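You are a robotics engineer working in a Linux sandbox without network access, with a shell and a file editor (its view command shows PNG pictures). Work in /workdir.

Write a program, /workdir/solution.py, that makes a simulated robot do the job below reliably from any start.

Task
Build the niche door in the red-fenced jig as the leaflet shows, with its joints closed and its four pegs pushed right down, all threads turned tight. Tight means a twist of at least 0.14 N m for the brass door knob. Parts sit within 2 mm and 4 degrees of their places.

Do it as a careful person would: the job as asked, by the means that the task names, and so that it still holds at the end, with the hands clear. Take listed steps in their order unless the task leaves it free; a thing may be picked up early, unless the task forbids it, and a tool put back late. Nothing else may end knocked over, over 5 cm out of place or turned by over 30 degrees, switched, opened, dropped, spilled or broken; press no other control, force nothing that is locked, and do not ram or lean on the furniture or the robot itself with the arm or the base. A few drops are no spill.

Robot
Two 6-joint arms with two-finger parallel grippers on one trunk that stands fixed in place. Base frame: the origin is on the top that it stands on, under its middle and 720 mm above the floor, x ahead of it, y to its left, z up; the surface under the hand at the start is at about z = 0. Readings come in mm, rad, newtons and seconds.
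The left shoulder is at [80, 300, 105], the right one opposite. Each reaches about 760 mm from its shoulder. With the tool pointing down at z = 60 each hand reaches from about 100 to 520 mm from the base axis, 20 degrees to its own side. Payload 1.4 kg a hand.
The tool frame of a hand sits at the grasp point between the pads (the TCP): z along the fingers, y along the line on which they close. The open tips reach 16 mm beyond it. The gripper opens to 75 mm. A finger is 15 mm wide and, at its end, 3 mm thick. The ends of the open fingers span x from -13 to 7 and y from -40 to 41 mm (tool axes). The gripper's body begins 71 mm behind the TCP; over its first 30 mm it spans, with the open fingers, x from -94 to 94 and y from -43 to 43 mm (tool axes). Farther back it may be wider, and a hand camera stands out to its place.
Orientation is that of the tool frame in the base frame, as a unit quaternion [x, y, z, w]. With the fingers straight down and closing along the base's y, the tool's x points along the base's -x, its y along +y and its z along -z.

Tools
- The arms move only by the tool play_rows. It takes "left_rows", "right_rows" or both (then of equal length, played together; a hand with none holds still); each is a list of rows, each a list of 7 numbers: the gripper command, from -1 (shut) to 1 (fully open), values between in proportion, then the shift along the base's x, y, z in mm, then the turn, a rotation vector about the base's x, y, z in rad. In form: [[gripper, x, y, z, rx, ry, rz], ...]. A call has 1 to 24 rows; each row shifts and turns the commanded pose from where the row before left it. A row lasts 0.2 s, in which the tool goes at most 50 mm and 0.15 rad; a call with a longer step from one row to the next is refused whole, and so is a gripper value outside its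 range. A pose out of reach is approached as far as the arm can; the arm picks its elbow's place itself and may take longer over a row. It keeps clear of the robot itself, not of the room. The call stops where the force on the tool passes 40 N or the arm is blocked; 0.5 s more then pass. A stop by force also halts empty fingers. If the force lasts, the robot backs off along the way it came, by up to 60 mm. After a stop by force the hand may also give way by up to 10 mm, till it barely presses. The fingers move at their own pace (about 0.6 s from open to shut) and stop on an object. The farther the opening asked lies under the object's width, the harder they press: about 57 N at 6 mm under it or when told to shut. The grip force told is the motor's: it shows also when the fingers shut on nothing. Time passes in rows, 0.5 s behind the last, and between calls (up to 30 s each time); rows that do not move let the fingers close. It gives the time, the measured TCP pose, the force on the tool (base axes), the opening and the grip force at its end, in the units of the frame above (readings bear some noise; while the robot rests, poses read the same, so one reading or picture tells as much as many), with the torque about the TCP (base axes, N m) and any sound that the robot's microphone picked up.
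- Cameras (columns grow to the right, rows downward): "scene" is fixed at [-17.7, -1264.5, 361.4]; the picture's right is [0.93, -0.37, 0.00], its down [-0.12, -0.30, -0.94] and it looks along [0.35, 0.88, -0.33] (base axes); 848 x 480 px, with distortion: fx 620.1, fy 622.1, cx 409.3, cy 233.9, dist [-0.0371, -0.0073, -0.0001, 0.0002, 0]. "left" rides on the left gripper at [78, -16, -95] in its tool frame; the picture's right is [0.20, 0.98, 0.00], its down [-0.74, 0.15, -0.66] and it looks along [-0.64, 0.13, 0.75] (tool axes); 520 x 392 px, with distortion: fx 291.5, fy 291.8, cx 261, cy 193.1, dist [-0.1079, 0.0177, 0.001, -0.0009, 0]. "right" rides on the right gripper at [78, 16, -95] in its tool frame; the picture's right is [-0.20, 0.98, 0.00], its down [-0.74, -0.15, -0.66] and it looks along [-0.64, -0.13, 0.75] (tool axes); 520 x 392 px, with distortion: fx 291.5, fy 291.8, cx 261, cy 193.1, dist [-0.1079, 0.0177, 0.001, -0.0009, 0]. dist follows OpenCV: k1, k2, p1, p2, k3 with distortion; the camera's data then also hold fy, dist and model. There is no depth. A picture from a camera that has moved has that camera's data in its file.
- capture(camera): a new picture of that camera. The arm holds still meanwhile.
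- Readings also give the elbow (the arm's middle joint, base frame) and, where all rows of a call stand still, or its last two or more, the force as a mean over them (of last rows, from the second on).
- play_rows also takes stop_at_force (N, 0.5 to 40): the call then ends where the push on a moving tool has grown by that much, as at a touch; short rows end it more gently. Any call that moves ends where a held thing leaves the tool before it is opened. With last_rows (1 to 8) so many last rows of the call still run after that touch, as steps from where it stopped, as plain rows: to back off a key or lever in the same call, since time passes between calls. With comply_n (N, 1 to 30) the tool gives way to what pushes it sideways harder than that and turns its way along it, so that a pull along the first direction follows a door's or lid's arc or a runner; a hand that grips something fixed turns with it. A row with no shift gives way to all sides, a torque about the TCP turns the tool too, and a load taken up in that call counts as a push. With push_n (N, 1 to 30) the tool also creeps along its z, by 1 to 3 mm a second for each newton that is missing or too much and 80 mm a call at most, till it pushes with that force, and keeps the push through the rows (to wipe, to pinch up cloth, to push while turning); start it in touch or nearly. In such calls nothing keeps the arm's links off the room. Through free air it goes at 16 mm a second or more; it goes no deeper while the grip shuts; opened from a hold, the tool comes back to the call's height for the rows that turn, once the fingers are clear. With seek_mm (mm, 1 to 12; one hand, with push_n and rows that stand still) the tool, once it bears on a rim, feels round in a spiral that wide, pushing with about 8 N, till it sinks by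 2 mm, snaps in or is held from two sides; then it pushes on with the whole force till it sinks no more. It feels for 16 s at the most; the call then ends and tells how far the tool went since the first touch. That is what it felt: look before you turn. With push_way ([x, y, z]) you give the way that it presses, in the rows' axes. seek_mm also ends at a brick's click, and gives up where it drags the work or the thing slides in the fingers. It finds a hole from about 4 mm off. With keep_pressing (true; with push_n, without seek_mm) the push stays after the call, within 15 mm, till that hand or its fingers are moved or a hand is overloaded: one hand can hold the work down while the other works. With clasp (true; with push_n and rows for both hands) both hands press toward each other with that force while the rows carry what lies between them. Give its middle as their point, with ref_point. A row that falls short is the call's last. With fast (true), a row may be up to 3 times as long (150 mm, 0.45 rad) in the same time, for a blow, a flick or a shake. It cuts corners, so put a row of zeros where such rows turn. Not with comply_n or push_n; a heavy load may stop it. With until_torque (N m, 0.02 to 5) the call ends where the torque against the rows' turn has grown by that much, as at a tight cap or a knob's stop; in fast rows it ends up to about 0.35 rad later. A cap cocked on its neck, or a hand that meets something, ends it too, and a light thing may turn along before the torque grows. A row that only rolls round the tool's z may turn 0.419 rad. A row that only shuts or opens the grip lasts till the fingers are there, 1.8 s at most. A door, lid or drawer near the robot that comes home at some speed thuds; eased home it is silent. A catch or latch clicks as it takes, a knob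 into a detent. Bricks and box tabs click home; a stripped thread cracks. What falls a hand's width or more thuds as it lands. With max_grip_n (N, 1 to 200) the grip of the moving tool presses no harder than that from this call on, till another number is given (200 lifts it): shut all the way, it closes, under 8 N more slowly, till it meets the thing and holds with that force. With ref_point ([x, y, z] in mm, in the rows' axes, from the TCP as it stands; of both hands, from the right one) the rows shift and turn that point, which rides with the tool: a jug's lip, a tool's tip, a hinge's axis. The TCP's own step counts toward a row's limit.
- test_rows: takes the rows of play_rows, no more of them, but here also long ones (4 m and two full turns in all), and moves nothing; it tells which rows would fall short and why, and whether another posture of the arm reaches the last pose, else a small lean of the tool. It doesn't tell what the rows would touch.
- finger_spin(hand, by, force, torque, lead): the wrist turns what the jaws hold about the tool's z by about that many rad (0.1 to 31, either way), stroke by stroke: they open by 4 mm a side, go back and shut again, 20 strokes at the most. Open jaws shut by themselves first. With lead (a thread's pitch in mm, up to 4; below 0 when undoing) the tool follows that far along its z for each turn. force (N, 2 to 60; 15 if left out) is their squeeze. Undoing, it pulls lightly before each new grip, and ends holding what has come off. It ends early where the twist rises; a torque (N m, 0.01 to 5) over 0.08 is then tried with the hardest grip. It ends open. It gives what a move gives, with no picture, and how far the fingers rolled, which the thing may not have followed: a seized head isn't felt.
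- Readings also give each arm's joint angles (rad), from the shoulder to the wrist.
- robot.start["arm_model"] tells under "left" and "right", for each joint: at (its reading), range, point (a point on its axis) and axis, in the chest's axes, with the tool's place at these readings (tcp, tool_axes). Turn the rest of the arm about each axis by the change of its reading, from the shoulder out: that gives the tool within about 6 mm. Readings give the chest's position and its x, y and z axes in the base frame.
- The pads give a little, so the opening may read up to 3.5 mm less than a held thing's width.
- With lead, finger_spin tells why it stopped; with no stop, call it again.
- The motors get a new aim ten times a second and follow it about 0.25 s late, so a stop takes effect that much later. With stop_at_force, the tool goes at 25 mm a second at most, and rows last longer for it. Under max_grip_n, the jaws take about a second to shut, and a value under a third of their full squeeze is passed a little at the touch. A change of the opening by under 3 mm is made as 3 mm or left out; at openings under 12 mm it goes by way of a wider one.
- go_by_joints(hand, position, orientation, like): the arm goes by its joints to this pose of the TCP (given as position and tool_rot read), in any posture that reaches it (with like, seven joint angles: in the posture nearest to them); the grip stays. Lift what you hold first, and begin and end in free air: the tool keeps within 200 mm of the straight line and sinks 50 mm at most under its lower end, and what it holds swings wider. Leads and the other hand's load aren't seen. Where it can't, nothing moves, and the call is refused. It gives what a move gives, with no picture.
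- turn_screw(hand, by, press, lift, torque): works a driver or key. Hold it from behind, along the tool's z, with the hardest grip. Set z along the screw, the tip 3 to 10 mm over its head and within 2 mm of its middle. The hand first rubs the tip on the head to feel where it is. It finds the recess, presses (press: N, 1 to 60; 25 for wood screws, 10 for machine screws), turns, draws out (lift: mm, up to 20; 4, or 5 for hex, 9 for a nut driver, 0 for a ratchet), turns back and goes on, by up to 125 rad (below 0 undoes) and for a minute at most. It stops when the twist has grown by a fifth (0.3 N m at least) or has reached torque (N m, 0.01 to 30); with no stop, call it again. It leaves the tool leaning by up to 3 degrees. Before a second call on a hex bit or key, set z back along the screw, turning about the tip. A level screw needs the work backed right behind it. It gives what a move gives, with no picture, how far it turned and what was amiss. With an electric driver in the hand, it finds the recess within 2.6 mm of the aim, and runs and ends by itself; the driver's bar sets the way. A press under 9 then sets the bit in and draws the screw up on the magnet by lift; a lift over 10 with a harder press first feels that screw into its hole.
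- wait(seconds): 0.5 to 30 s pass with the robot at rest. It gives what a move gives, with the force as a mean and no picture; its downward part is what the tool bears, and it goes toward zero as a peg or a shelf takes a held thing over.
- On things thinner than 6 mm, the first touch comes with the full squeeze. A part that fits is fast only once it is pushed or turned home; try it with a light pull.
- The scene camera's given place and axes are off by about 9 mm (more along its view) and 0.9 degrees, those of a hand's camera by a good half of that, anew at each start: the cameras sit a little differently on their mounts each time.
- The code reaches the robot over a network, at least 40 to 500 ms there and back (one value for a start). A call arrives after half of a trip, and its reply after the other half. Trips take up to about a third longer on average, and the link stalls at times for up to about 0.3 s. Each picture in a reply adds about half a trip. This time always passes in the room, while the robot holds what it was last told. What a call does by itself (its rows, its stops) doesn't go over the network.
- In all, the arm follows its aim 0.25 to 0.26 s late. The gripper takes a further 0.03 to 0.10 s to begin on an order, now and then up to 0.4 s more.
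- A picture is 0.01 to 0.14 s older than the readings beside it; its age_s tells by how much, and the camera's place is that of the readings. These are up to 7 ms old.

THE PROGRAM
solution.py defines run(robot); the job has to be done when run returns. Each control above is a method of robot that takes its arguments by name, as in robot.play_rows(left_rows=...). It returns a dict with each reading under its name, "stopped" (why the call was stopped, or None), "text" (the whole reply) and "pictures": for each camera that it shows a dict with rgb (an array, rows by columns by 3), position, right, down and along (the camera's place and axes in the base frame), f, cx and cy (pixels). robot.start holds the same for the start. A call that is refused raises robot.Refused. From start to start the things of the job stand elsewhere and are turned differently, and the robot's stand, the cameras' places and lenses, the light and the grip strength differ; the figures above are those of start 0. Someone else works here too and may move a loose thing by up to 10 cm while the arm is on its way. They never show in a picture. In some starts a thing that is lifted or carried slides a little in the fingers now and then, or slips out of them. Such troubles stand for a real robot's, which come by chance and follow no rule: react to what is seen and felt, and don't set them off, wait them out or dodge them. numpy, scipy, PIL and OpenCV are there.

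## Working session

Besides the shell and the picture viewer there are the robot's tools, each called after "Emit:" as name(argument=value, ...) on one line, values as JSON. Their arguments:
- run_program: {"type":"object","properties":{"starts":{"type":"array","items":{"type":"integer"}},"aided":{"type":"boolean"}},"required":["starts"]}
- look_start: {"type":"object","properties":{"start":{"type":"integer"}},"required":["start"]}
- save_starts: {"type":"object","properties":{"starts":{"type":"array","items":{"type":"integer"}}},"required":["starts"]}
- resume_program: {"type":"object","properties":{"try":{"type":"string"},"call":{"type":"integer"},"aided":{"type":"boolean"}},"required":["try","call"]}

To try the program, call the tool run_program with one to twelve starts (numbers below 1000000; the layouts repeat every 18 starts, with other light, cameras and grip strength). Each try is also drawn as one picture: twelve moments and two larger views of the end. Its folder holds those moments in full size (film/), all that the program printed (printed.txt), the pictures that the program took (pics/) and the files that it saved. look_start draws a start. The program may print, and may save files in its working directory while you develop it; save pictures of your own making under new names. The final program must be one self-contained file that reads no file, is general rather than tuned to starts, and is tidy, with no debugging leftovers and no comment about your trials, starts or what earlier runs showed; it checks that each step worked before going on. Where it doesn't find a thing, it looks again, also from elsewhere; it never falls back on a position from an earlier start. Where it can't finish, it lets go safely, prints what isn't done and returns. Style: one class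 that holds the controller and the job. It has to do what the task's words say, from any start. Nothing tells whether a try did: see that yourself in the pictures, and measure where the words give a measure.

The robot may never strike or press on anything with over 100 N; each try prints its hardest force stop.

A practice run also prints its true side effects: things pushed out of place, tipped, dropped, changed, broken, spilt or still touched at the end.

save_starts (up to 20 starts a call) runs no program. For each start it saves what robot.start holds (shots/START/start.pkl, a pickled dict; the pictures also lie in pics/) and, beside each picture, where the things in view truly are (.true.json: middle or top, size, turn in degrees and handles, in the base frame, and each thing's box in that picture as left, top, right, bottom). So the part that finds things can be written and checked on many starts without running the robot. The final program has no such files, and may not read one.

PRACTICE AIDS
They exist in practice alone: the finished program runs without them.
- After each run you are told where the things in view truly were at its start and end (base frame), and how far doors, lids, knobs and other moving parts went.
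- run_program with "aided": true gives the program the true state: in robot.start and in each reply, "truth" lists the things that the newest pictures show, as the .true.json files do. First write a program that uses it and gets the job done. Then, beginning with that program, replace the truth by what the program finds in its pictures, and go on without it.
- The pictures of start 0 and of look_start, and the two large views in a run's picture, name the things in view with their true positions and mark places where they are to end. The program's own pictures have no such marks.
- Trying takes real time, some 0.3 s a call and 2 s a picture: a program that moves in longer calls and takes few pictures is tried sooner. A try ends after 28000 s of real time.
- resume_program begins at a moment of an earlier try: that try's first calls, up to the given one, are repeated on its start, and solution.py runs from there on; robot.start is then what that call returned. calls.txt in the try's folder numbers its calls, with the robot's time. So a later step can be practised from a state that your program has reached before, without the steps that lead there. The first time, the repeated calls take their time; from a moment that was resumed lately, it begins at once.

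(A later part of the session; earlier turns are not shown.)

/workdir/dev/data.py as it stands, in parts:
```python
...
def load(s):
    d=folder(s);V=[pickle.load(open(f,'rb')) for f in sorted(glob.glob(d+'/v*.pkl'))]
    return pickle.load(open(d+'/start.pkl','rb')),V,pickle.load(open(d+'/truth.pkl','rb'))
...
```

Emit:
run_program(starts=[1,2,3,4], aided=true)

```text
start 1: the program ran to its end; ended at 1333 s after 826 calls; force stops 1, the hardest at 45 N; side effects: none; picture: runs/025_start1/film.png
truly, at the start (base frame, mm): studded door stile middle [228.0, -526.0, 15.0], turned -88.0 degrees; door rail middle [238.0, -805.0, 10.0], turned 177.0 degrees; door rail middle [341.0, -691.0, 10.0], turned -25.0 degrees; beadboard slat middle [203.0, -74.0, 8.0], turned 89.0 degrees; beadboard slat middle [206.0, 8.0, 8.0], turned -83.0 degrees; beadboard slat middle [329.0, 160.0, 8.0], turned 6.0 degrees; walnut peg middle [502.0, 151.0, 18.0], turned -124.0 degrees; walnut peg middle [543.0, 18.0, 18.0], turned -115.0 degrees; walnut peg middle [495.0, -24.0, 18.0], turned -19.0 degrees; walnut peg middle [384.0, -14.0, 18.0], turned -79.0 degrees; brass door knob middle [457.0, -536.0, 14.0], turned 179.0 degrees; grooved door stile middle [340.0, -167.0, 22.0], turned -90.0 degrees; leaflet middle [617.0, -303.0, 133.0], turned -86.0 degrees
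truly, at the end (base frame, mm): studded door stile middle [337.0, -373.0, 27.0], turned -91.0 degrees; door rail middle [237.0, -274.0, 22.0], turned -91.0 degrees; door rail middle [442.0, -277.0, 22.0], turned 89.0 degrees; beadboard slat middle [340.0, -271.0, 20.0], turned -91.0 degrees; beadboard slat middle [340.0, -222.0, 20.0], turned -91.0 degrees; beadboard slat middle [338.0, -321.0, 20.0], turned -91.0 degrees; walnut peg middle [234.0, -365.0, 32.0], turned 134.0 degrees; walnut peg middle [441.0, -368.0, 32.0], turned -136.0 degrees; walnut peg middle [237.0, -182.0, 32.0], turned -49.0 degrees; brass door knob middle [337.0, -373.0, 45.0], turned -167.0 degrees; grooved door stile middle [341.0, -177.0, 22.0], turned -91.0 degrees; leaflet middle [617.0, -303.0, 133.0], turned -86.0 degrees
rail [-2.4 -8.6 -0.6  0.2 -0.1 -0.1]
rail [-2.5 -8.1 -0.6  0.2 -0.1 -0.1]
Trying again: the right arm was stopped: stopped in row 2 (right hand): the force on the tool passed its limit at 45 N (the readings are from after the stop); the commanded pose is now the measured one.
search knob [ 331. -385.   23.]
Trying again: the right arm was stopped: stopped in row 4 (right hand): the held thing left the tool; the commanded pose is now the measured one.
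or.py", line 1487, in enter
    turns, stuck = place @ flat(yaw=np.arange(0, 360, 15)), self.begun(parts, place)
                                                            ~~~~~~~~~~^^^^^^^^^^^^^^
  File "/workdir/dev/door.py", line 1305, in begun
    miss = self.offset(part, place)
  File "/workdir/dev/door.py", line 1300, in offset
    return between(place, inv(self.door()) @ self.where(part))
                          ~~~~~~~~~~~~~~~~~^~~~~~~~~~~~~~~~~~
ValueError: matmul: Input operand 1 does not have enough dimensions (has 0, gufunc core with signature (n?,k),(k,m?)->(n?,m?) requires 1)

start 2: the program ran to its end; ended at 1192 s after 557 calls; force stops 0; side effects: none; picture: runs/025_start2/film.png
truly, at the start (base frame, mm): studded door stile middle [240.0, -141.0, 15.0], turned -86.0 degrees; door rail middle [344.0, -229.0, 10.0], turned 6.0 degrees; door rail middle [343.0, -370.0, 10.0], turned 30.0 degrees; beadboard slat middle [311.0, 326.0, 8.0], turned -82.0 degrees; beadboard slat middle [191.0, 435.0, 8.0], turned -105.0 degrees; beadboard slat middle [241.0, 635.0, 8.0], turned 47.0 degrees; walnut peg middle [489.0, 517.0, 18.0], turned -22.0 degrees; walnut peg middle [470.0, 443.0, 18.0], turned 76.0 degrees; walnut peg middle [579.0, 314.0, 18.0], turned 32.0 degrees; walnut peg middle [515.0, 317.0, 18.0], turned 107.0 degrees; brass door knob middle [516.0, -228.0, 14.0], turned -48.0 degrees; grooved door stile middle [340.0, 233.0, 22.0], turned -90.0 degrees; leaflet middle [621.0, 66.0, 133.0], turned -102.0 degrees
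truly, at the end (base frame, mm): studded door stile middle [342.0, 6.0, 37.0], turned -90.0 degrees; door rail middle [238.0, 136.0, 22.0], turned -90.0 degrees; door rail middle [458.0, -34.0, 22.0], turned 60.0 degrees; beadboard slat middle [341.0, 89.0, 20.0], turned -90.0 degrees; beadboard slat middle [342.0, 138.0, 20.0], turned -90.0 degrees; beadboard slat middle [343.0, 188.0, 20.0], turned -90.0 degrees; walnut peg middle [489.0, 517.0, 18.0], turned -22.0 degrees; walnut peg middle [470.0, 443.0, 18.0], turned 76.0 degrees; walnut peg middle [579.0, 314.0, 18.0], turned 32.0 degrees; walnut peg middle [515.0, 317.0, 18.0], turned 107.0 degrees; brass door knob middle [516.0, -228.0, 14.0], turned -48.0 degrees; grooved door stile middle [341.0, 233.0, 22.0], turned -90.0 degrees
search slat [308. 329.  -0.]
found [307. 330.  -0.  -0.  -0.   9.]
search studded stile [341.  13.  12.]
Trying again: a studded stile is lost.
t part.fitted], place)
  File "/workdir/dev/door.py", line 1427, in slide_board
    board, mouth = self.begun(boards, place), mouth_of(boards[0], place)
                   ~~~~~~~~~~^^^^^^^^^^^^^^^
  File "/workdir/dev/door.py", line 1305, in begun
    miss = self.offset(part, place)
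  File "/workdir/dev/door.py", line 1300, in offset
    return between(place, inv(self.door()) @ self.where(part))
                          ~~~~~~~~~~~~~~~~~^~~~~~~~~~~~~~~~~~
ValueError: matmul: Input operand 1 does not have enough dimensions (has 0, gufunc core with signature (n?,k),(k,m?)->(n?,m?) requires 1)

start 3: the program ran to its end; ended at 1495 s after 848 calls; force stops 0; side effects: none; picture: runs/025_start3/film.png
truly, at the start (base frame, mm): studded door stile middle [276.0, -418.0, 15.0], turned -93.0 degrees; door rail middle [354.0, -502.0, 10.0], turned -2.0 degrees; door rail middle [224.0, -613.0, 10.0], turned -4.0 degrees; beadboard slat middle [237.0, 65.0, 8.0], turned -95.0 degrees; beadboard slat middle [212.0, 207.0, 8.0], turned 137.0 degrees; beadboard slat middle [436.0, 256.0, 8.0], turned 103.0 degrees; walnut peg middle [465.0, 179.0, 18.0], turned 77.0 degrees; walnut peg middle [379.0, 152.0, 18.0], turned -87.0 degrees; walnut peg middle [411.0, 107.0, 18.0], turned -24.0 degrees; walnut peg middle [512.0, 51.0, 18.0], turned 135.0 degrees; brass door knob middle [407.0, -649.0, 14.0], turned -68.0 degrees; grooved door stile middle [340.0, -67.0, 22.0], turned -90.0 degrees
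truly, at the end (base frame, mm): studded door stile middle [339.0, -262.0, 27.0], turned -90.0 degrees; door rail middle [237.0, -164.0, 22.0], turned -90.0 degrees; door rail middle [442.0, -164.0, 22.0], turned 90.0 degrees; beadboard slat middle [340.0, -112.0, 20.0], turned -90.0 degrees; beadboard slat middle [340.0, -162.0, 20.0], turned -90.0 degrees; beadboard slat middle [340.0, -212.0, 20.0], turned -90.0 degrees; walnut peg middle [236.0, -255.0, 32.0], turned -1.0 degrees; walnut peg middle [237.0, -73.0, 32.0], turned -133.0 degrees; walnut peg middle [444.0, -74.0, 32.0], turned -75.0 degrees; walnut peg middle [443.0, -255.0, 32.0], turned 105.0 degrees; brass door knob middle [339.0, -262.0, 45.0], turned -38.0 degrees
slat [  -1.9 -155.8   -0.5    0.1   -0.    -0.3]
hold slat True [ 1.1  0.2  3.2  1.3 -1.   0.5]
peg [  0.4  -3.3   2.4   0.    0.  -75.4]
peg [-2.3  0.4  2.   0.   0.  14.5]
tight [0.21 0.37 0.51] idle 0.05 strokes 9

start 4: the program ran to its end; ended at 1622 s after 959 calls; force stops 0; side effects: none; picture: runs/025_start4/film.png
truly, at the start (base frame, mm): studded door stile middle [306.0, -113.0, 15.0], turned -94.0 degrees; door rail middle [290.0, -199.0, 10.0], turned -1.0 degrees; door rail middle [271.0, -377.0, 10.0], turned -44.0 degrees; beadboard slat middle [262.0, 339.0, 8.0], turned -102.0 degrees; beadboard slat middle [272.0, 437.0, 8.0], turned -90.0 degrees; beadboard slat middle [171.0, 584.0, 8.0], turned -39.0 degrees; walnut peg middle [393.0, 553.0, 18.0], turned -126.0 degrees; walnut peg middle [586.0, 384.0, 18.0], turned 30.0 degrees; walnut peg middle [484.0, 303.0, 18.0], turned -44.0 degrees; walnut peg middle [400.0, 414.0, 18.0], turned -87.0 degrees; brass door knob middle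 [597.0, -220.0, 14.0], turned 16.0 degrees; grooved door stile middle [340.0, 233.0, 22.0], turned -90.0 degrees
truly, at the end (base frame, mm): studded door stile middle [340.0, 38.0, 27.0], turned -90.0 degrees; door rail middle [443.0, 136.0, 22.0], turned 90.0 degrees; door rail middle [238.0, 136.0, 22.0], turned -90.0 degrees; beadboard slat middle [340.0, 88.0, 20.0], turned -90.0 degrees; beadboard slat middle [340.0, 188.0, 20.0], turned -90.0 degrees; beadboard slat middle [340.0, 138.0, 20.0], turned -90.0 degrees; walnut peg middle [237.0, 226.0, 32.0], turned 79.0 degrees; walnut peg middle [237.0, 44.0, 32.0], turned 11.0 degrees; walnut peg middle [444.0, 45.0, 32.0], turned -75.0 degrees; walnut peg middle [444.0, 226.0, 32.0], turned -106.0 degrees; brass door knob middle [340.0, 38.0, 45.0], turned 31.0 degrees; grooved door stile middle [341.0, 233.0, 22.0], turned -90.0 degrees
slat [  -4.7 -104.    -0.2   -0.     0.     0.2]
Trying again: the knob does not tighten.
Trying again: the knob does not show on its stud.
tight [0.22 0.36 0.6  0.7  1.04] idle 0.28 strokes 0
```

View /workdir/runs/025_start1/film.png

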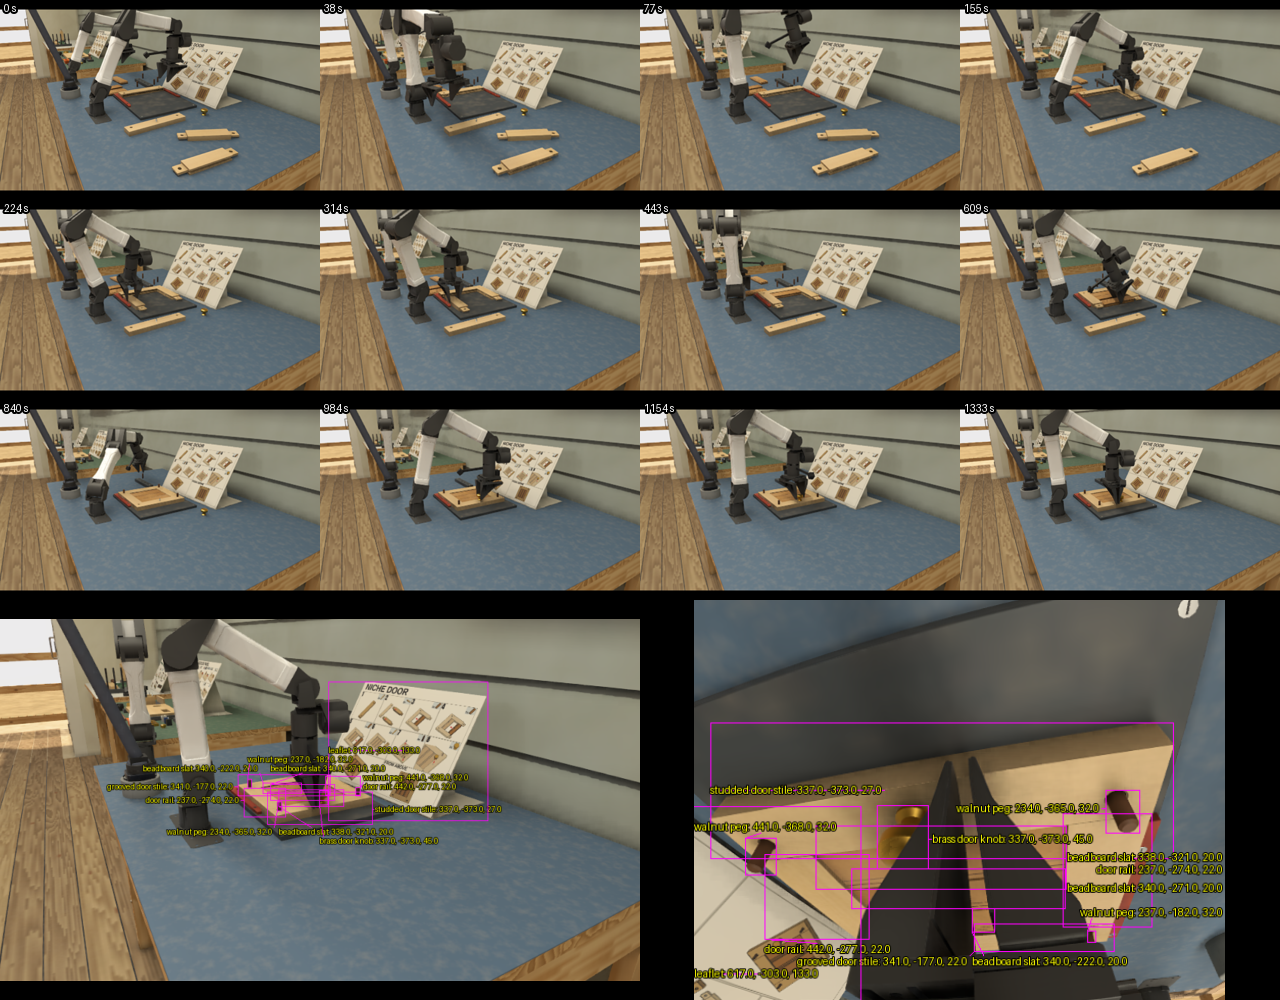

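```bash
cd /workdir/runs/025_start1; grep -n "checkpoint\|left at\|pushed to\|^rail\|^slat\|^peg\|Trying\|plan " log.txt | cut -c1-200
```

```text
143:checkpoint rail1 call 48
144:plan rail [ 339.92 -691.79  -25.76] right cost 1.8 goal 0 rest None take [ -1.56   0.    25.37   0.   -10.     0.  ] 0.0 s
186:left at [ 0.1  2.3 -0.5  0.2 -0.1  0. ]
187:rail [ 0.1  2.3 -0.5  0.2 -0.1  0. ]
188:checkpoint rail2 call 79
189:plan rail [ 235.78 -805.43  176.65] right cost 4.6 goal 0 rest None take [   3.08   -2.91   25.48  -10.63  -19.68 -176.38] 0.0 s
274:left at [-2.4 -8.6 -0.6  0.2 -0.1 -0.1]
275:rail [-2.4 -8.6 -0.6  0.2 -0.1 -0.1]
276:plan rail [ 238.32 -273.22  -90.42] right cost 0.7 goal 0 rest None take [  0.   -0.   24.5   0.   -0.  180. ] 0.0 s
343:left at [-2.5 -8.1 -0.6  0.2 -0.1 -0.1]
344:rail [-2.5 -8.1 -0.6  0.2 -0.1 -0.1]
345:plan rail [ 238.22 -272.81  -90.34] right cost 0.7 goal 0 rest None take [  0.   -0.   24.5   0.   -0.  180. ] 0.0 s
389:left at [-0.4 16.3 -0.5  0.2 -0.1 -0. ]
390:rail [-0.4 16.3 -0.5  0.2 -0.1 -0. ]
391:checkpoint slat1 call 202
392:plan slat [208.86   8.18   6.5 ] right cost 0.6 goal 0 rest None take [-0.   0.  18.8  0.  -0.   0. ] 0.0 s
490:left at [  2.  -20.3  -0.3   0.1  -0.1  -0.3]
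507:pushed to [-0.2  0.5  0.1 -0.   0.   0. ]
508:slat [-0.2  0.5  0.1 -0.   0.   0. ]
509:checkpoint slat2 call 272
510:plan slat [205.7  -74.5  178.57] right cost 2.0 goal 0 rest None take [24.   0.  18.8  0.  -0.   0. ] 0.0 s
638:left at [ -0.7 -24.   -0.5   0.1  -0.1  -0.6]
654:pushed to [-1.2  0.1  0.  -0.   0.  -0.4]
655:slat [-1.2  0.1  0.  -0.   0.  -0.4]
656:checkpoint slat3 call 356
657:plan slat [332.09 159.53  95.75] right cost 2.3 goal 0 rest None take [ -4.23   0.    19.96   0.   -28.     0.  ] 0.0 s
707:left at [ -0.8 -21.1  -0.6   0.1  -0.   -0.4]
725:pushed to [-0.8  1.   0.  -0.   0.   0. ]
726:slat [-0.8  1.   0.  -0.   0.   0. ]
727:checkpoint studdedstile call 403
728:plan studded stile [ 228.96 -525.71    2.01] right cost 0.6 goal 0 rest None take [-0.   0.  19.8  0.  -0.   0. ] 0.0 s
767:left at [ -1.4 -13.7  -0.7   0.1  -0.1  -0.8]
784:pushed to [-0.9  0.2 -0.   0.   0.  -0.1]
786:checkpoint peg1 call 441
787:plan peg [387.4  -15.08   5.69] right cost 1.4 goal 18 rest None take [ -0.    0.   37.8  -0.   -0.  -75. ] 0.0 s
836:peg [  0.2  -1.   -2.1   0.1   0.1 -90.2]
837:checkpoint peg2 call 476
838:plan peg [498.47 -24.68  -0.38] right cost 2.0 goal 0 rest None take [ -3.17  -1.83  39.04   0.   -24.    30.  ] 0.0 s
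887:peg [ 1.2 -0.5 -1.3  0.1 -0.  -0.2]
888:checkpoint peg3 call 509
889:plan peg [546.95  16.66  -3.62] right cost 3.0 goal 0 rest None take [ -5.59  -1.5   38.22   0.   -40.    15.  ] 0.0 s
939:peg [ 3.1 -0.  -1.5  0.1 -0.   0.6]
940:checkpoint peg4 call 547
941:plan peg [505.77 149.66   8.33] right cost 3.5 goal 20 rest None take [ -5.7   -3.29  37.46  -0.   -47.    30.  ] 0.0 s
998:peg [ -0.1  -1.7  -1.    0.1   0.  -60.1]
999:checkpoint knob call 586
1000:plan knob [ 457.52 -536.58   -0.31] right cost 1.1 goal 6 rest None take [-0.  -0.  24.8  0.  -0.  75. ] 0.0 s
1264:Trying again: the right arm was stopped: stopped in row 2 (right hand): the force on the tool passed its limit at 45 N (the readings are from after the stop); the commanded pose is now the measur
1265:plan knob [ 331.43 -385.22  144.01] right cost 0.8 goal 6 rest None take [ -0.    0.   24.8   0.   -0.  -60. ] 0.0 s
1280:Trying again: the right arm was stopped: stopped in row 4 (right hand): the held thing left the tool; the commanded pose is now the measured one.
```

```bash
cd /workdir/runs/025_start1; sed -n 205,275p log.txt | grep -v "^#[0-9]* t" | cut -c1-200; echo; sed -n 1000,1285p log.txt | grep -v "^#[0-9]* t" | cut -c1-200 | tail -45; sed -n 1250,1282p log.txt | cut -c1-220
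```

```text
hold rail True [-1.6 -0.   0.7 -0.3 -0.2  0.1]
#98 look r dtool [ 0.14  0.17  0.19 -0.   -0.    0.03] [('jig', 30, 0.97), ('groo', 196, 0.86), ('leaf', 15, 1.0), ('rail', 151, 0.78), ('rail', 105, 0.71), ('slat', 214, 0.73), ('slat', 90, 0.91), ('
  lean [  3.5 -43.    0. ] [ 0  0 -2] 0.0 [  3.4 -43.3   0.4  -0.1   0.   -0.3]
  lean [  2.5 -27.1   0. ] [ 0.   1.5 -2. ] 0.0 [  2.6 -29.9  -0.8  -0.5  -0.1  -0.2]
  lean [  2.5 -27.    0. ] [ 0.   1.5 -2. ] 0.0 [  2.6 -29.9  -0.8  -0.5  -0.1  -0.2]
  lean [  2.5 -27.    0. ] [ 0.   3.5 -2. ] 0.0 [  2.7 -29.4  -0.7  -0.6   0.2  -0.2]
  lean [  2.5 -27.    0. ] [ 0.   5.5 -2. ] 0.0 [  2.4 -29.   -0.5  -0.5   0.2  -0.3]
  lean [  0. -29.   0.] [-3.  0. -2.] 2.0 [ -2.6 -30.2  -0.3  -0.4   1.1   0.5]
  lean [  0. -25.   0.] [-1.5  3.  -2. ] 1.0 [ -2.6 -29.   -0.7  -0.7   0.5   0.1]
  lean [  0. -13.   0.] [-1.   1.5 -2. ] 0.0 [ -2.  -27.1  -0.4  -4.2   0.4  -0.6]
  lean [  0.  -11.1   0. ] [-1.   3.5 -2. ] 0.0 [ -2.5 -22.5  -0.7  -3.7   0.4  -0. ]
  lean [ 0.  -6.5  0. ] [-1.   3.5 -2. ] 0.0 [ -2.1 -17.7  -1.   -3.5   0.6  -0. ]
  lean [ 0.  -1.7  0. ] [-1.   3.5 -2. ] 0.0 [ -2.1 -13.2  -0.9  -3.4   0.6  -0. ]
  lean [0. 0. 0.] [-1.   3.5 -2. ] 0.0 [ -2.2 -11.4  -0.8  -3.4   0.6  -0. ]
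  lean [0. 0. 0.] [-1.   5.5 -2. ] 0.0 [-2.4 -7.5 -1.1 -2.2  0.5 -0.1]
  lean [0. 0. 0.] [-1.   5.5 -2. ] 0.0 [-2.3 -7.5 -1.1 -2.3  0.5 -0. ]
  lean [ 0.  -7.5  0. ] [-4.5  0.  -2. ] 3.0 [-4.3 -9.6 -1.1 -0.8  1.   1.5]
  lean [ 0.  -3.5  0. ] [-2.2  3.  -2. ] 1.5 [-3.6 -7.9 -0.9 -1.   0.9  0.6]
  lean [0. 0. 0.] [-1.   1.5 -2. ] 0.0 [-2.6 -7.6 -0.5 -2.2  0.3  0.1]
  lean [0. 0. 0.] [-1.   3.5 -2. ] 0.0 [-2.7 -7.1 -0.5 -2.2  0.4 -0.2]
  lean [0. 0. 0.] [-1.   5.5 -2. ] 0.0 [-2.6 -5.1 -0.8 -1.8  0.6  0.1]
  lean [ 0.  -5.1  0. ] [-6.  0. -2.] 4.0 [-4.7 -7.2 -1.  -1.   1.   2.1]
  lean [ 0.  -1.1  0. ] [-3.  3. -2.] 2.0 [-4.1 -5.1 -1.1 -1.3  0.9  1. ]
  lean [0. 0. 0.] [-1.   1.5 -2. ] 0.0 [-2.2 -5.5 -0.9 -1.9  0.6  0.1]
  lean [0. 0. 0.] [-1.   3.5 -2. ] 0.0 [-2.6 -4.5 -1.  -1.9  0.6 -0.2]
  lean [0. 0. 0.] [-1.   5.5 -2. ] 0.0 [-2.2 -3.6 -1.1 -1.5  0.4  0. ]
  lean [-2.2 -3.6 -0. ] [0 0 0] 0.0 [-1.7 -5.6 -0.1 -1.2 -0.1 -0.1]
  lean [-7.  -3.6  1. ] [-2.  0.  0.] 0.0 [-9.7 -3.5  2.  -0.2  0.7 -0.3]
  lean [-1.  -3.6  1. ] [0 0 0] 0.0 [-1.8 -2.3  1.6 -0.  -0.1 -0.1]
      weak [('rail', 99, 0.15)]
#132 look r dtool [ 0.08 -0.18  0.4  -0.06 -0.03  0.01] [('jig', 77, 0.97), ('groo', 308, 0.93), ('leaf', 14, 1.0), ('rail', 104, 0.76), ('slat', 227, 0.74), ('slat', 152, 0.86), ('slat', 127, 0.86), 
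#134 look r dtool [ 0.04  0.79  0.4  -0.02  0.06  0.18] [('jig', 130, 0.92), ('groo', 304, 0.95), ('leaf', 16, 1.0), ('rail', 128, 0.77), ('rail', 89, 0.79), ('slat', 224, 0.74), ('slat', 171, 0.96), 
left at [-2.4 -8.6 -0.6  0.2 -0.1 -0.1]
rail [-2.4 -8.6 -0.6  0.2 -0.1 -0.1]

      weak [('rail', 51, 0.15)]
#681 look r dtool [-0.19  0.05  0.19  0.03 -0.04 -0.  ] [('jig', 56, 1.0), ('groo', 29, 0.97), ('stud', 237, 0.98), ('knob', 39, 0.79), ('leaf', 21, 1.0), ('rail', 71, 1.0), ('slat', 24, 0.83), ('slat
stroke [0.05 0.09 0.03 0.08 0.08 0.04] [   1.3    2.     1.7    0.     0.6 -126.2]
      weak [('rail', 49, 0.15)]
#697 look r dtool [-0.25  0.23  0.03 -0.09 -0.05  0.02] [('jig', 57, 0.98), ('groo', 29, 0.93), ('stud', 235, 0.98), ('knob', 38, 0.76), ('leaf', 22, 0.95), ('rail', 74, 0.99), ('slat', 29, 0.9), ('sl
stroke [0.06 0.07 0.07 0.   0.08 0.06] [  -0.3    0.8    1.8   -0.1    0.4 -126. ]
      weak [('rail', 47, 0.15)]
#711 look r dtool [-0.26 -0.1   0.05 -0.01 -0.02 -0.08] [('jig', 54, 0.98), ('groo', 29, 0.93), ('stud', 239, 0.97), ('knob', 39, 0.74), ('leaf', 21, 1.0), ('rail', 73, 0.99), ('slat', 24, 0.83), ('sl
stroke [0.05 0.05 0.05 0.07 0.04 0.03] [  -0.7    0.9    1.5   -0.     0.8 -125.9]
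      weak [('rail', 47, 0.15)]
#724 look r dtool [ 0.1   0.12  0.17 -0.09 -0.11  0.03] [('jig', 67, 0.96), ('groo', 29, 1.0), ('stud', 245, 0.99), ('knob', 38, 0.76), ('leaf', 22, 1.0), ('rail', 76, 1.0), ('slat', 28, 0.82), ('slat
stroke [0.03 0.03 0.07 0.05 0.05 0.  ] [  -0.6    1.1   -0.2   -0.2    0.3 -125.8]
#739 look r dtool [-0.01  0.21  0.18 -0.09 -0.04  0.06] [('jig', 61, 1.0), ('groo', 26, 0.92), ('stud', 228, 0.99), ('knob', 41, 0.76), ('leaf', 22, 1.0), ('rail', 78, 0.99), ('rail', 41, 1.0), ('slat
run [0.02 0.08 0.35]
#748 look r dtool [-0.14  0.21  0.2  -0.02 -0.05  0.05] [('jig', 68, 0.99), ('groo', 25, 0.88), ('stud', 242, 0.99), ('knob', 42, 0.74), ('leaf', 28, 0.93), ('rail', 87, 0.99), ('rail', 37, 0.86), ('s
stroke [0.18] [ -0.5   0.1   0.8   0.1  -0.3 106.5]
#755 look r dtool [-0.21  0.08  0.03  0.05 -0.11  0.05] [('jig', 62, 1.0), ('groo', 35, 0.94), ('stud', 230, 0.99), ('knob', 40, 0.7), ('leaf', 30, 0.97), ('rail', 94, 1.0), ('rail', 29, 0.97), ('slat
stroke [0.26] [ -1.9  -1.    0.8   0.5  -0.7 109.1]
#765 look r dtool [-0.13 -0.1   0.3   0.01 -0.01  0.08] [('jig', 56, 0.98), ('groo', 34, 0.97), ('stud', 228, 0.99), ('knob', 35, 0.66), ('leaf', 27, 1.0), ('rail', 102, 0.96), ('rail', 33, 0.97), ('s
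run [0.28]
#775 look r dtool [ 0.59  0.01  0.29  0.09 -0.3   0.12] [('jig', 60, 1.0), ('groo', 35, 0.97), ('stud', 230, 0.98), ('knob', 33, 0.7), ('leaf', 28, 1.0), ('rail', 107, 0.97), ('rail', 34, 0.82), ('sla
stroke [0.28] [ -2.6  -3.2   2.5  -0.4  -0.9 121.4]
#785 look r dtool [ 1.03  0.45 -0.01  0.12 -0.35  0.24] [('jig', 65, 0.98), ('groo', 38, 0.92), ('stud', 246, 0.99), ('knob', 34, 0.71), ('leaf', 30, 1.0), ('rail', 106, 0.83), ('rail', 35, 0.97), ('s
run [0.28]
      weak [('jig', 72, 0.15), ('leaflet', 33, 0.15)]
#795 look r dtool [ 1.02  0.17  0.06  0.18 -0.39  0.09] [('groo', 29, 0.93), ('stud', 249, 0.98), ('knob', 37, 0.7), ('rail', 104, 0.73), ('rail', 34, 1.0), ('slat', 32, 0.94), ('slat', 50, 0.9), ('sl
stroke [0.13] [ -2.9  -2.7   0.4  -0.8  -0.9 137.7]
      weak [('jig', 69, 0.06), ('leaflet', 35, 0.26)]
#805 look r dtool [ 1.01  0.12  1.    0.03 -0.78  0.18] [('groo', 30, 0.9), ('stud', 254, 0.99), ('knob', 35, 0.74), ('rail', 98, 0.86), ('rail', 35, 0.91), ('slat', 31, 0.97), ('slat', 30, 1.0), ('sl
stroke [-0.15] [ -5.7 -11.5  -7.9   3.1  -2.8 141.7]
Trying again: the right arm was stopped: stopped in row 2 (right hand): the force on the tool passed its limit at 45 N (the readings are from after the stop); the commanded pose is now the measured on
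plan knob [ 331.43 -385.22  144.01] right cost 0.8 goal 6 rest None take [ -0.    0.   24.8   0.   -0.  -60. ] 0.0 s
      weak [('jig', 146, 0.18), ('knob', 34, 0.09), ('leaflet', 22, 0.0)]
#816 look r dtool [-2.81  0.96  0.46  0.07  0.23 -0.21] [('stud', 244, 0.83), ('rail', 55, 0.91), ('slat', 32, 1.0), ('peg', 26, 0.88), ('peg', 24, 0.67)]
search knob [ 331. -385.   23.]
#818 look r dtool [ 2.21  0.41  0.29 -0.01 -0.47  0.06] [('jig', 165, 0.79), ('stud', 272, 0.83), ('leaf', 32, 0.88), ('rail', 71, 1.0), ('rail', 36, 1.0), ('slat', 22, 0.95), ('slat', 16, 1.0), ('peg
#820 look r dtool [ 0.54  0.04  0.03 -0.05 -0.03  0.11] [('jig', 163, 0.9), ('stud', 269, 0.84), ('leaf', 34, 0.97), ('rail', 74, 1.0), ('rail', 33, 1.0), ('slat', 23, 0.96), ('slat', 19, 0.89), ('peg
#822 look r dtool [ 0.24  0.02 -0.   -0.02 -0.01  0.05] [('jig', 163, 0.94), ('stud', 269, 0.85), ('leaf', 34, 0.97), ('rail', 74, 1.0), ('rail', 32, 1.0), ('slat', 23, 0.96), ('slat', 19, 0.89), ('pe
#824 look r dtool [ 0.14  0.01 -0.01 -0.01 -0.    0.03] [('jig', 163, 0.94), ('stud', 269, 0.84), ('leaf', 34, 0.97), ('rail', 75, 1.0), ('rail', 31, 1.0), ('slat', 23, 0.96), ('slat', 19, 0.89), ('pe
Trying again: the right arm was stopped: stopped in row 4 (right hand): the held thing left the tool; the commanded pose is now the measured one.
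or.py", line 1487, in enter
    turns, stuck = place @ flat(yaw=np.arange(0, 360, 15)), self.begun(parts, place)
                                                            ~~~~~~~~~~^^^^^^^^^^^^^^
  File "/workdir/dev/door.py", line 1305, in begun
    miss = self.offset(part, place)
#803 t1301.4 r n1 g0.17 d[0. 0. 0. 0. 0. 0.]  -> [ 327.8 -378.5   58.4] F[12.3  7.5  1.6] w45.2 
#804 t1302.6 r n2 g0.17 d[-23.29 -11.9    0.73  -0.72   3.05  -2.54]  -> [ 325.9 -380.1   57.1] F[17.1 15.2  3.9] w45.7 
      weak [('jig', 69, 0.06), ('leaflet', 35, 0.26)]
#805 look r dtool [ 1.01  0.12  1.    0.03 -0.78  0.18] [('groo', 30, 0.9), ('stud', 254, 0.99), ('knob', 35, 0.74), ('rail', 98, 0.86), ('rail', 35, 0.91), ('slat', 31, 0.97), ('slat', 30, 1.0), ('slat', 40, 1.0), ('peg
#806 t1306.9 r n3 g0.17 d[-16.78  -9.22   0.86  -2.12   3.81  -0.86]  -> [ 322.8 -381.9   54.8] F[18.2 19.8  5.6] w46.1 
#807 t1308.0 r n2 g0.17 d[-11.27  -4.17   2.03  -1.72   3.     0.07]  -> [ 322.3 -381.8   54.5] F[19.5 18.3  7.4] w46.1 
#808 t1309.2 r n2 g0.17 d[-10.94  -4.26   2.25  -1.71   2.99   0.06]  -> [ 321.6 -382.5   54. ] F[19.6 21.2  9.6] w46.2 
#809 t1310.3 r n2 g0.17 d[-10.43  -3.73   2.64  -1.64   2.92   0.14]  -> [ 321.  -383.8   52.8] F[21.  22.4 10.2] w46.6 
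#810 t1316.5 r n1 g-1.00 d[0. 0. 0. 0. 0. 0.] {'max_grip_n': 20.0} -> [ 326.8 -384.9   52.3] F[23.9 20.1  7.3] w35.0 
#811 t1317.8 r n2 g-1.00 d[-1.97  1.59 -2.65  0.29  1.7  -7.95]  -> [ 328.8 -391.    45.2] F[23.6 20.7  9.9] w32.6 
stroke [-0.15] [ -5.7 -11.5  -7.9   3.1  -2.8 141.7]
#812 t1319.0 r n2 g-1.00 d[ 5.47 -7.2  -4.34  2.48  0.5   4.05]  -> [ 331.3 -393.6   44.1] F[23.3 21.9 12.6] w30.9 
#813 t1320.0 r n1 g0.17 d[0. 0. 0. 0. 0. 0.]  -> [ 324.7 -400.3   44.2] F[21.4 18.4 11.9] w45.9 
#814 t1321.1 r n2 g0.17 d[-29.35 -17.6    3.43  -4.48   2.72  -0.27]  -> [ 343.1 -396.7   49.9] F[-0.4 -0.2  0.2] w43.9 stopped in row 2 (right hand): the force on the tool passed its limit at 45 N (the readings are from
Trying again: the right arm was stopped: stopped in row 2 (right hand): the force on the tool passed its limit at 45 N (the readings are from after the stop); the commanded pose is now the measured one.
plan knob [ 331.43 -385.22  144.01] right cost 0.8 goal 6 rest None take [ -0.    0.   24.8   0.   -0.  -60. ] 0.0 s
#815 t1322.0 r n8 g0.33 d[-11.23  12.4   33.79  -4.17   6.51 -18.32]  -> [ 335.7 -400.2   48.5] F[ 0.1 -0.4  0.9] w50.3 
      weak [('jig', 146, 0.18), ('knob', 34, 0.09), ('leaflet', 22, 0.0)]
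#816 look r dtool [-2.81  0.96  0.46  0.07  0.23 -0.21] [('stud', 244, 0.83), ('rail', 55, 0.91), ('slat', 32, 1.0), ('peg', 26, 0.88), ('peg', 24, 0.67)]
search knob [ 331. -385.   23.]
#817 t1325.4 r n23 g-0.97 d[ -63.06   35.35  132.66    4.72   -3.94 -118.94]  -> [ 343.  -400.5   49.1] F[4.  0.1 0.6] w27.5 
#819 t1326.7 r n23 g-0.97 d[  -0.9   100.04  151.46   15.58  -10.61 -100.89]  -> [ 343.4 -400.3   49. ] F[1.6 1.9 0.2] w25.7 
#821 t1327.9 r n23 g-0.97 d[-143.02    2.41   93.49    1.06    7.61 -137.28]  -> [ 343.4 -400.3   49. ] F[1.4 0.9 1.1] w25.7 
#823 t1329.2 r n23 g-0.97 d[-112.02   99.32   92.96   -0.26    7.97 -102.23]  -> [ 343.4 -400.3   49. ] F[2.3 0.2 0.5] w25.7 
#818 look r dtool [ 2.21  0.41  0.29 -0.01 -0.47  0.06] [('jig', 165, 0.79), ('stud', 272, 0.83), ('leaf', 32, 0.88), ('rail', 71, 1.0), ('rail', 36, 1.0), ('slat', 22, 0.95), ('slat', 16, 1.0), ('peg', 28, 0.96), ('peg'
#820 look r dtool [ 0.54  0.04  0.03 -0.05 -0.03  0.11] [('jig', 163, 0.9), ('stud', 269, 0.84), ('leaf', 34, 0.97), ('rail', 74, 1.0), ('rail', 33, 1.0), ('slat', 23, 0.96), ('slat', 19, 0.89), ('peg', 28, 0.96), ('peg'
#822 look r dtool [ 0.24  0.02 -0.   -0.02 -0.01  0.05] [('jig', 163, 0.94), ('stud', 269, 0.85), ('leaf', 34, 0.97), ('rail', 74, 1.0), ('rail', 32, 1.0), ('slat', 23, 0.96), ('slat', 19, 0.89), ('peg', 28, 0.96), ('peg
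#824 look r dtool [ 0.14  0.01 -0.01 -0.01 -0.    0.03] [('jig', 163, 0.94), ('stud', 269, 0.84), ('leaf', 34, 0.97), ('rail', 75, 1.0), ('rail', 31, 1.0), ('slat', 23, 0.96), ('slat', 19, 0.89), ('peg', 28, 0.93), ('peg
#825 t1331.3 r n24 g-0.97 d[-152.68 -106.18   54.72    1.46    1.07  -99.2 ]  -> [ 343.4 -400.3   49. ] F[ 1.5 -0.2  1.2] w25.7 
#826 t1333.1 r n20 g-0.97 d[-95.87  -0.55  31.15  -0.74  -2.22 -83.25]  -> [ 304.8 -403.3   50.8] F[1.5 0.  0.5] w7.1 stopped in row 4 (right hand): the held thing left the tool; the commanded pose is now the measured on
Trying again: the right arm was stopped: stopped in row 4 (right hand): the held thing left the tool; the commanded pose is now the measured one.
or.py", line 1487, in enter
    turns, stuck = place @ flat(yaw=np.arange(0, 360, 15)), self.begun(parts, place)
```

```bash
cd /workdir/runs/025_start1; grep -n "#74[0-9] \|#75[0-9] \|#76[0-9] \|#77[0-9] \|#78[0-9] \|#79[0-9] \|#80[0-3] \|^run\|^stroke" log.txt | tail -75| grep -v look | cut -d: -f2- | cut -c1-170; python - <<'EOF'
import pickle
f=open('calls.pkl','rb')
while 1:
    try: n,name,k,r=pickle.load(f)
    except EOFError: break
    if n in (817,819): print(r['text'][:900])
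EOF
```

```text
stroke [0.06 0.07 0.07 0.   0.08 0.06] [  -0.3    0.8    1.8   -0.1    0.4 -126. ]
stroke [0.05 0.05 0.05 0.07 0.04 0.03] [  -0.7    0.9    1.5   -0.     0.8 -125.9]
stroke [0.03 0.03 0.07 0.05 0.05 0.  ] [  -0.6    1.1   -0.2   -0.2    0.3 -125.8]
#740 t1217.2 r n1 g0.17 d[ 0.43 -2.48  1.56  0.22 -0.31  0.11]  -> [ 339.3 -363.7   57.4] F[0.9 0.6 0.3] w43.7 
#741 t1219.3 r n1 g-1.00 d[0. 0. 0. 0. 0. 0.] {'max_grip_n': 20.0} -> [ 339.8 -363.3   58. ] F[0.9 0.3 0.6] w28.6 
#742 t1221.6 r n8 g-1.00 d[ -1.46   0.8   -2.26  -0.77   0.64 -39.99]  -> [ 338.7 -364.2   58. ] F[ 0.1  0.2 -0.1] w28.6 
#743 t1224.0 r n8 g-1.00 d[  0.    -0.12   0.4   -0.96  -0.21 -39.95]  -> [ 337.6 -363.8   57.6] F[-0.1  0.7 -0.1] w28.6 
#744 t1226.3 r n8 g-1.00 d[ -0.37  -0.06  -0.    -0.88  -0.15 -39.99]  -> [ 337.2 -363.9   57.5] F[1.3 1.4 0.7] w29.1 
run [0.02 0.08 0.35]
#745 t1227.2 r n1 g-1.00 d[-0.78 -1.21  1.36 -0.01  0.15  2.25]  -> [ 337.  -364.3   57.8] F[1.5 1.  1. ] w29.1 
#746 t1228.3 r n1 g0.17 d[0. 0. 0. 0. 0. 0.]  -> [ 337.2 -364.    57.7] F[-0.1 -0.3  0.2] w44.0 
#747 t1233.9 r n24 g0.17 d[  1.63   0.3    0.01   1.99   0.25 120.33]  -> [ 338.6 -362.6   57.7] F[ 0.  -0.1  0.6] w44.0 
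#749 t1236.5 r n1 g0.17 d[ 0.57 -0.78 -0.3   0.34 -0.26  0.3 ]  -> [ 338.7 -363.9   57.6] F[0.2 0.9 0.9] w44.0 
#750 t1238.1 r n1 g-1.00 d[0. 0. 0. 0. 0. 0.] {'max_grip_n': 200} -> [ 339.4 -363.7   58.4] F[1.7 0.8 0.1] w29.1 
#751 t1239.0 r n1 g-1.00 d[-1.76  1.1  -2.73  0.35  1.18 -1.2 ]  -> [ 339.9 -363.5   58.3] F[-1.3  0.  -0.1] w29.1 
stroke [0.18] [ -0.5   0.1   0.8   0.1  -0.3 106.5]
#752 t1240.0 r n1 g-1.00 d[ 2.25 -0.9   2.64 -0.27 -0.68  0.94]  -> [ 340.  -364.4   58.3] F[-0.4  0.8  0.3] w29.1 
#753 t1241.3 r n1 g0.17 d[0. 0. 0. 0. 0. 0.]  -> [ 340.  -364.3   58.3] F[ 1.  -0.7  0.5] w44.0 
#754 t1242.2 r n1 g0.17 d[-3.49 -1.97 -0.2   0.01 -0.22  5.14]  -> [ 337.4 -364.8   58. ] F[0.7 0.1 0.2] w44.0 
#756 t1245.0 r n1 g0.17 d[-0.96 -0.12 -0.37 -0.14 -0.23  0.68]  -> [ 335.7 -363.6   57.2] F[0.2 0.1 1.4] w44.0 
#757 t1245.9 r n1 g0.17 d[ 0.59 -0.93  0.33 -0.08  0.02  0.23]  -> [ 335.7 -363.8   57.2] F[ 0.2  0.1 -1. ] w44.0 
#758 t1246.8 r n1 g0.17 d[ 0.6  -0.77  0.33 -0.08  0.01  0.31]  -> [ 335.8 -364.1   57.5] F[1.1 1.  0.2] w44.0 
#759 t1247.7 r n1 g0.17 d[ 0.51 -0.54  0.11  0.3  -0.04  0.12]  -> [ 335.8 -364.1   57.5] F[ 0.4 -0.4 -0.3] w44.0 
#760 t1249.8 r n1 g-1.00 d[0. 0. 0. 0. 0. 0.] {'max_grip_n': 20.0} -> [ 339.2 -363.4   58.3] F[ 2.6 -0.8  0.2] w28.7 
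#761 t1250.9 r n2 g-1.00 d[-1.54  1.16 -2.66  0.03  1.1  -9.99]  -> [ 338.8 -363.3   58.1] F[-1.8  0.5  1.1] w29.1 
stroke [0.26] [ -1.9  -1.    0.8   0.5  -0.7 109.1]
#762 t1251.9 r n1 g-1.00 d[ 1.14 -1.06  2.47  0.29 -0.59  2.19]  -> [ 338.8 -363.8   58.1] F[1.  1.2 1.2] w29.1 
#763 t1253.0 r n1 g0.17 d[0. 0. 0. 0. 0. 0.]  -> [ 336.2 -364.7   56.9] F[ 0.5  0.4 -1.2] w44.0 
#764 t1254.1 r n2 g0.17 d[-5.29 -3.38  0.14 -0.14  0.04  7.06]  -> [ 332.7 -365.4   57.2] F[1.8 0.1 0. ] w44.0 
#766 t1256.9 r n1 g0.17 d[ 0.88 -0.79  0.53 -0.17 -0.56  0.11]  -> [ 332.3 -365.8   57.3] F[ 1.3  0.7 -0.2] w44.0 
#767 t1257.8 r n1 g0.17 d[ 0.96 -0.21  0.34 -0.01 -0.09  0.13]  -> [ 332.5 -366.1   57.8] F[ 0.7  0.2 -0.1] w44.0 
#768 t1258.8 r n1 g0.17 d[ 0.78  0.01 -0.04 -0.03  0.03  0.11]  -> [ 332.8 -366.1   57.8] F[0.4 0.  0.2] w44.0 
#769 t1259.7 r n1 g0.17 d[ 0.56  0.01 -0.03 -0.03  0.03  0.11]  -> [ 332.9 -365.6   57.7] F[-0.7  0.3 -0.7] w44.0 
#770 t1261.6 r n1 g-1.00 d[0. 0. 0. 0. 0. 0.] {'max_grip_n': 20.0} -> [ 339.1 -366.5   58.9] F[0.6 1.1 0.5] w28.7 
#771 t1262.7 r n2 g-1.00 d[ -1.33   1.06  -2.65   0.3    1.79 -10.  ]  -> [ 339.  -364.1   58.9] F[ 0.8 -0.9  0.7] w29.1 
run [0.28]
#772 t1263.7 r n1 g-1.00 d[ 1.23  1.34  2.64 -0.29 -0.54  2.11]  -> [ 338.8 -364.    59.2] F[1.5 0.1 1.6] w29.1 
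#773 t1264.8 r n1 g0.17 d[0. 0. 0. 0. 0. 0.]  -> [ 336.6 -364.4   59.2] F[-0.1 -0.5  0. ] w44.0 
#774 t1266.1 r n2 g0.17 d[-7.3  -3.74  0.35  0.02  0.04  7.61]  -> [ 331.2 -366.6   58.7] F[-0.7  0.8 -1. ] w44.0 
#776 t1269.1 r n1 g0.17 d[-0.43 -1.27 -0.1  -0.07 -0.01 -0.23]  -> [ 331.5 -366.8   58.8] F[1.1 0.5 0.5] w44.0 
#777 t1270.0 r n1 g0.17 d[-0.57 -0.68 -0.16 -0.02  0.18 -0.13]  -> [ 331.  -366.7   58.6] F[ 1.1 -0.2 -1.5] w44.2 
#778 t1270.9 r n1 g0.17 d[-0.16 -0.74  0.   -0.09  0.22 -0.09]  -> [ 331.1 -367.1   58.6] F[ 1.1  1.  -0.5] w44.2 
#779 t1271.8 r n1 g0.17 d[-0.27 -0.45  0.01 -0.16  0.27  0.04]  -> [ 331.2 -367.3   58.8] F[-0.1  0.4  0. ] w44.0 
#780 t1273.5 r n1 g-1.00 d[0. 0. 0. 0. 0. 0.] {'max_grip_n': 200} -> [ 337.1 -366.    58.7] F[ 1.9  1.4 -0.4] w28.7 
#781 t1274.4 r n1 g-1.00 d[-1.44  1.21 -2.71  0.16  2.09 -1.11]  -> [ 337.4 -366.3   59.9] F[-1.7  1.4 -0.6] w28.7 
stroke [0.28] [ -2.6  -3.2   2.5  -0.4  -0.9 121.4]
#782 t1275.5 r n1 g-1.00 d[ 1.76 -1.5   3.91  0.01 -1.24  1.02]  -> [ 337.5 -366.3   60. ] F[ 0.   2.2 -0.4] w28.7 
#783 t1276.6 r n1 g0.17 d[0. 0. 0. 0. 0. 0.]  -> [ 331.1 -367.5   59.8] F[0.  0.2 0.8] w43.9 
#784 t1277.5 r n1 g0.17 d[-14.04  -8.09   0.15  -0.63   0.26  -1.59]  -> [ 330.1 -370.7   59.9] F[3.1 2.4 0.6] w44.0 
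#786 t1280.7 r n2 g0.17 d[-7.55 -4.79 -0.34 -0.76  1.16 -0.63]  -> [ 329.6 -371.4   59.4] F[4.7 4.  0.1] w44.2 
#787 t1281.6 r n1 g0.17 d[-5.03 -2.44  0.03 -0.71  1.34 -0.1 ]  -> [ 329.4 -371.9   59.4] F[ 4.8  5.2 -0.4] w44.4 
#788 t1282.5 r n1 g0.17 d[-4.77 -2.03  0.03 -0.66  1.4  -0.04]  -> [ 329.  -372.1   59.4] F[4.1 6.1 0.6] w44.4 
#789 t1283.5 r n1 g0.17 d[-4.44 -1.87  0.05 -0.74  1.13  0.04]  -> [ 328.7 -372.3   59.6] F[ 6.8  5.2 -0.5] w44.4 
#790 t1285.8 r n1 g-1.00 d[0. 0. 0. 0. 0. 0.] {'max_grip_n': 20.0} -> [ 335.6 -370.1   59.6] F[6.2 5.9 1.3] w28.9 
#791 t1286.9 r n2 g-1.00 d[-0.37  1.88 -2.6  -0.28  1.96 -7.96]  -> [ 335.4 -369.2   59.8] F[4.2 4.9 2. ] w29.1 
run [0.28]
#792 t1288.0 r n1 g-1.00 d[ 1.62 -0.4   2.86  1.11  0.43  3.58]  -> [ 335.5 -369.7   60. ] F[4.3 6.9 0.1] w29.1 
#793 t1289.1 r n1 g0.17 d[0. 0. 0. 0. 0. 0.]  -> [ 329.4 -373.9   59.8] F[5.  4.3 0.8] w44.5 
#794 t1290.2 r n2 g0.17 d[-18.06  -9.28  -0.01  -2.14   0.11   3.4 ]  -> [ 329.  -376.5   59.4] F[10.   7.1 -1.6] w45.1 
#796 t1294.4 r n2 g0.17 d[-10.86  -2.8   -0.38  -0.81   2.43  -0.21]  -> [ 328.4 -377.5   58.6] F[11.4  9.  -1.2] w45.2 
#797 t1295.5 r n2 g0.17 d[-8.07 -0.66  0.14 -0.35  2.05  0.  ]  -> [ 328.1 -377.6   58.4] F[12.3  7.7 -0.8] w45.2 
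#798 t1296.5 r n1 g0.17 d[-7.83 -0.59  0.3  -0.33  1.92  0.  ]  -> [ 327.7 -377.5   58.5] F[11.8  8.4  0.1] w45.2 
#799 t1297.4 r n1 g0.17 d[-7.5  -0.65  0.22 -0.38  1.85  0.02]  -> [ 327.4 -377.6   58.5] F[13.5  7.4  0.6] w45.4 
#800 t1298.5 r n1 g-1.00 d[0. 0. 0. 0. 0. 0.] {'max_grip_n': 200} -> [ 334.8 -375.5   58.4] F[13.   9.3  0.8] w28.9 
#801 t1299.4 r n1 g-1.00 d[-0.93  1.73 -2.8   0.12  2.04  0.42]  -> [ 335.1 -375.3   57.9] F[8.9 7.6 2. ] w28.9 
stroke [0.13] [ -2.9  -2.7   0.4  -0.8  -0.9 137.7]
#802 t1300.3 r n1 g-1.00 d[ 1.19 -1.55  2.32 -0.05 -1.54 -0.37]  -> [ 335.2 -375.6   58.3] F[12.8  9.3  0.3] w28.9 
#803 t1301.4 r n1 g0.17 d[0. 0. 0. 0. 0. 0.]  -> [ 327.8 -378.5   58.4] F[12.3  7.5  1.6] w45.2 
stroke [-0.15] [ -5.7 -11.5  -7.9   3.1  -2.8 141.7]
clock: 1325.4
left_position: [96.0, 508.0, 131.6]
left_tool_rot: [-0.644, 0.763, 0.031, 0.035]
left_ft_force: [0.2, -0.3, 0.0]
left_torque: [0.02, -0.01, 0.01]
left_grip_width: 0.0
left_grip_force: 35.5
left_joint angles: [-1.4, -0.154, 0.0, 1.929, 1.272, 1.573, 0.002]
left_elbow: [56.9, 280.0, 365.9]
right_position: [343.0, -400.5, 49.1]
right_tool_rot: [0.794, -0.606, 0.017, -0.043]
right_ft_force: [4.0, 0.1, 0.6]
right_torque: [-0.01, 0.02, -0.02]
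right_grip_width: 27.5
right_grip_force: 0.5
right_joint angles: [-0.251, 0.009, 0.0, 2.122, 0.946, 1.504, -2.086]
right_elbow: [82.1, -306.1, 369.1]
right hand out of reach, approached as far as the arm can: row 1 (row 1: joint 6 at its end (1 is at the shoulder); short by 17.0 mm and 0.0 rad)
right joints allow a turn about the tool's z of: [4.363, 0.0]
chest position: [-0.1, 0.1, 104.9]
chest axes: [[1.0, 0.0, 0.0], [0.0, 1.0, 0.0], [0.0,
clock: 1326.7
left_position: [96.0, 508.0, 131.6]
left_tool_rot: [-0.644, 0.763, 0.031, 0.035]
left_ft_force: [0.0, -0.1, 0.3]
left_torque: [0.03, 0.03, -0.03]
left_grip_width: 0.0
left_grip_force: 36.0
left_joint angles: [-1.4, -0.154, 0.0, 1.929, 1.272, 1.573, 0.002]
left_elbow: [56.9, 280.0, 365.9]
right_position: [343.4, -400.3, 49.0]
right_tool_rot: [0.794, -0.606, 0.016, -0.044]
right_ft_force: [1.6, 1.9, 0.2]
right_torque: [0.01, -0.08, -0.01]
right_grip_width: 25.7
right_grip_force: 16.6
right_joint angles: [-0.25, 0.01, 0.0, 2.121, 0.946, 1.503, -2.086]
right_elbow: [82.1, -306.1, 369.1]
right hand out of reach, approached as far as the arm can: row 1 (row 1: joint 6 at its end (1 is at the shoulder); short by 15.0 mm and 0.0 rad)
right joints allow a turn about the tool's z of: [4.363, 0.0]
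chest position: [-0.1, 0.1, 104.9]
chest axes: [[1.0, 0.0, 0.0], [0.0, 1.0, 0.0], [0.0, 
```

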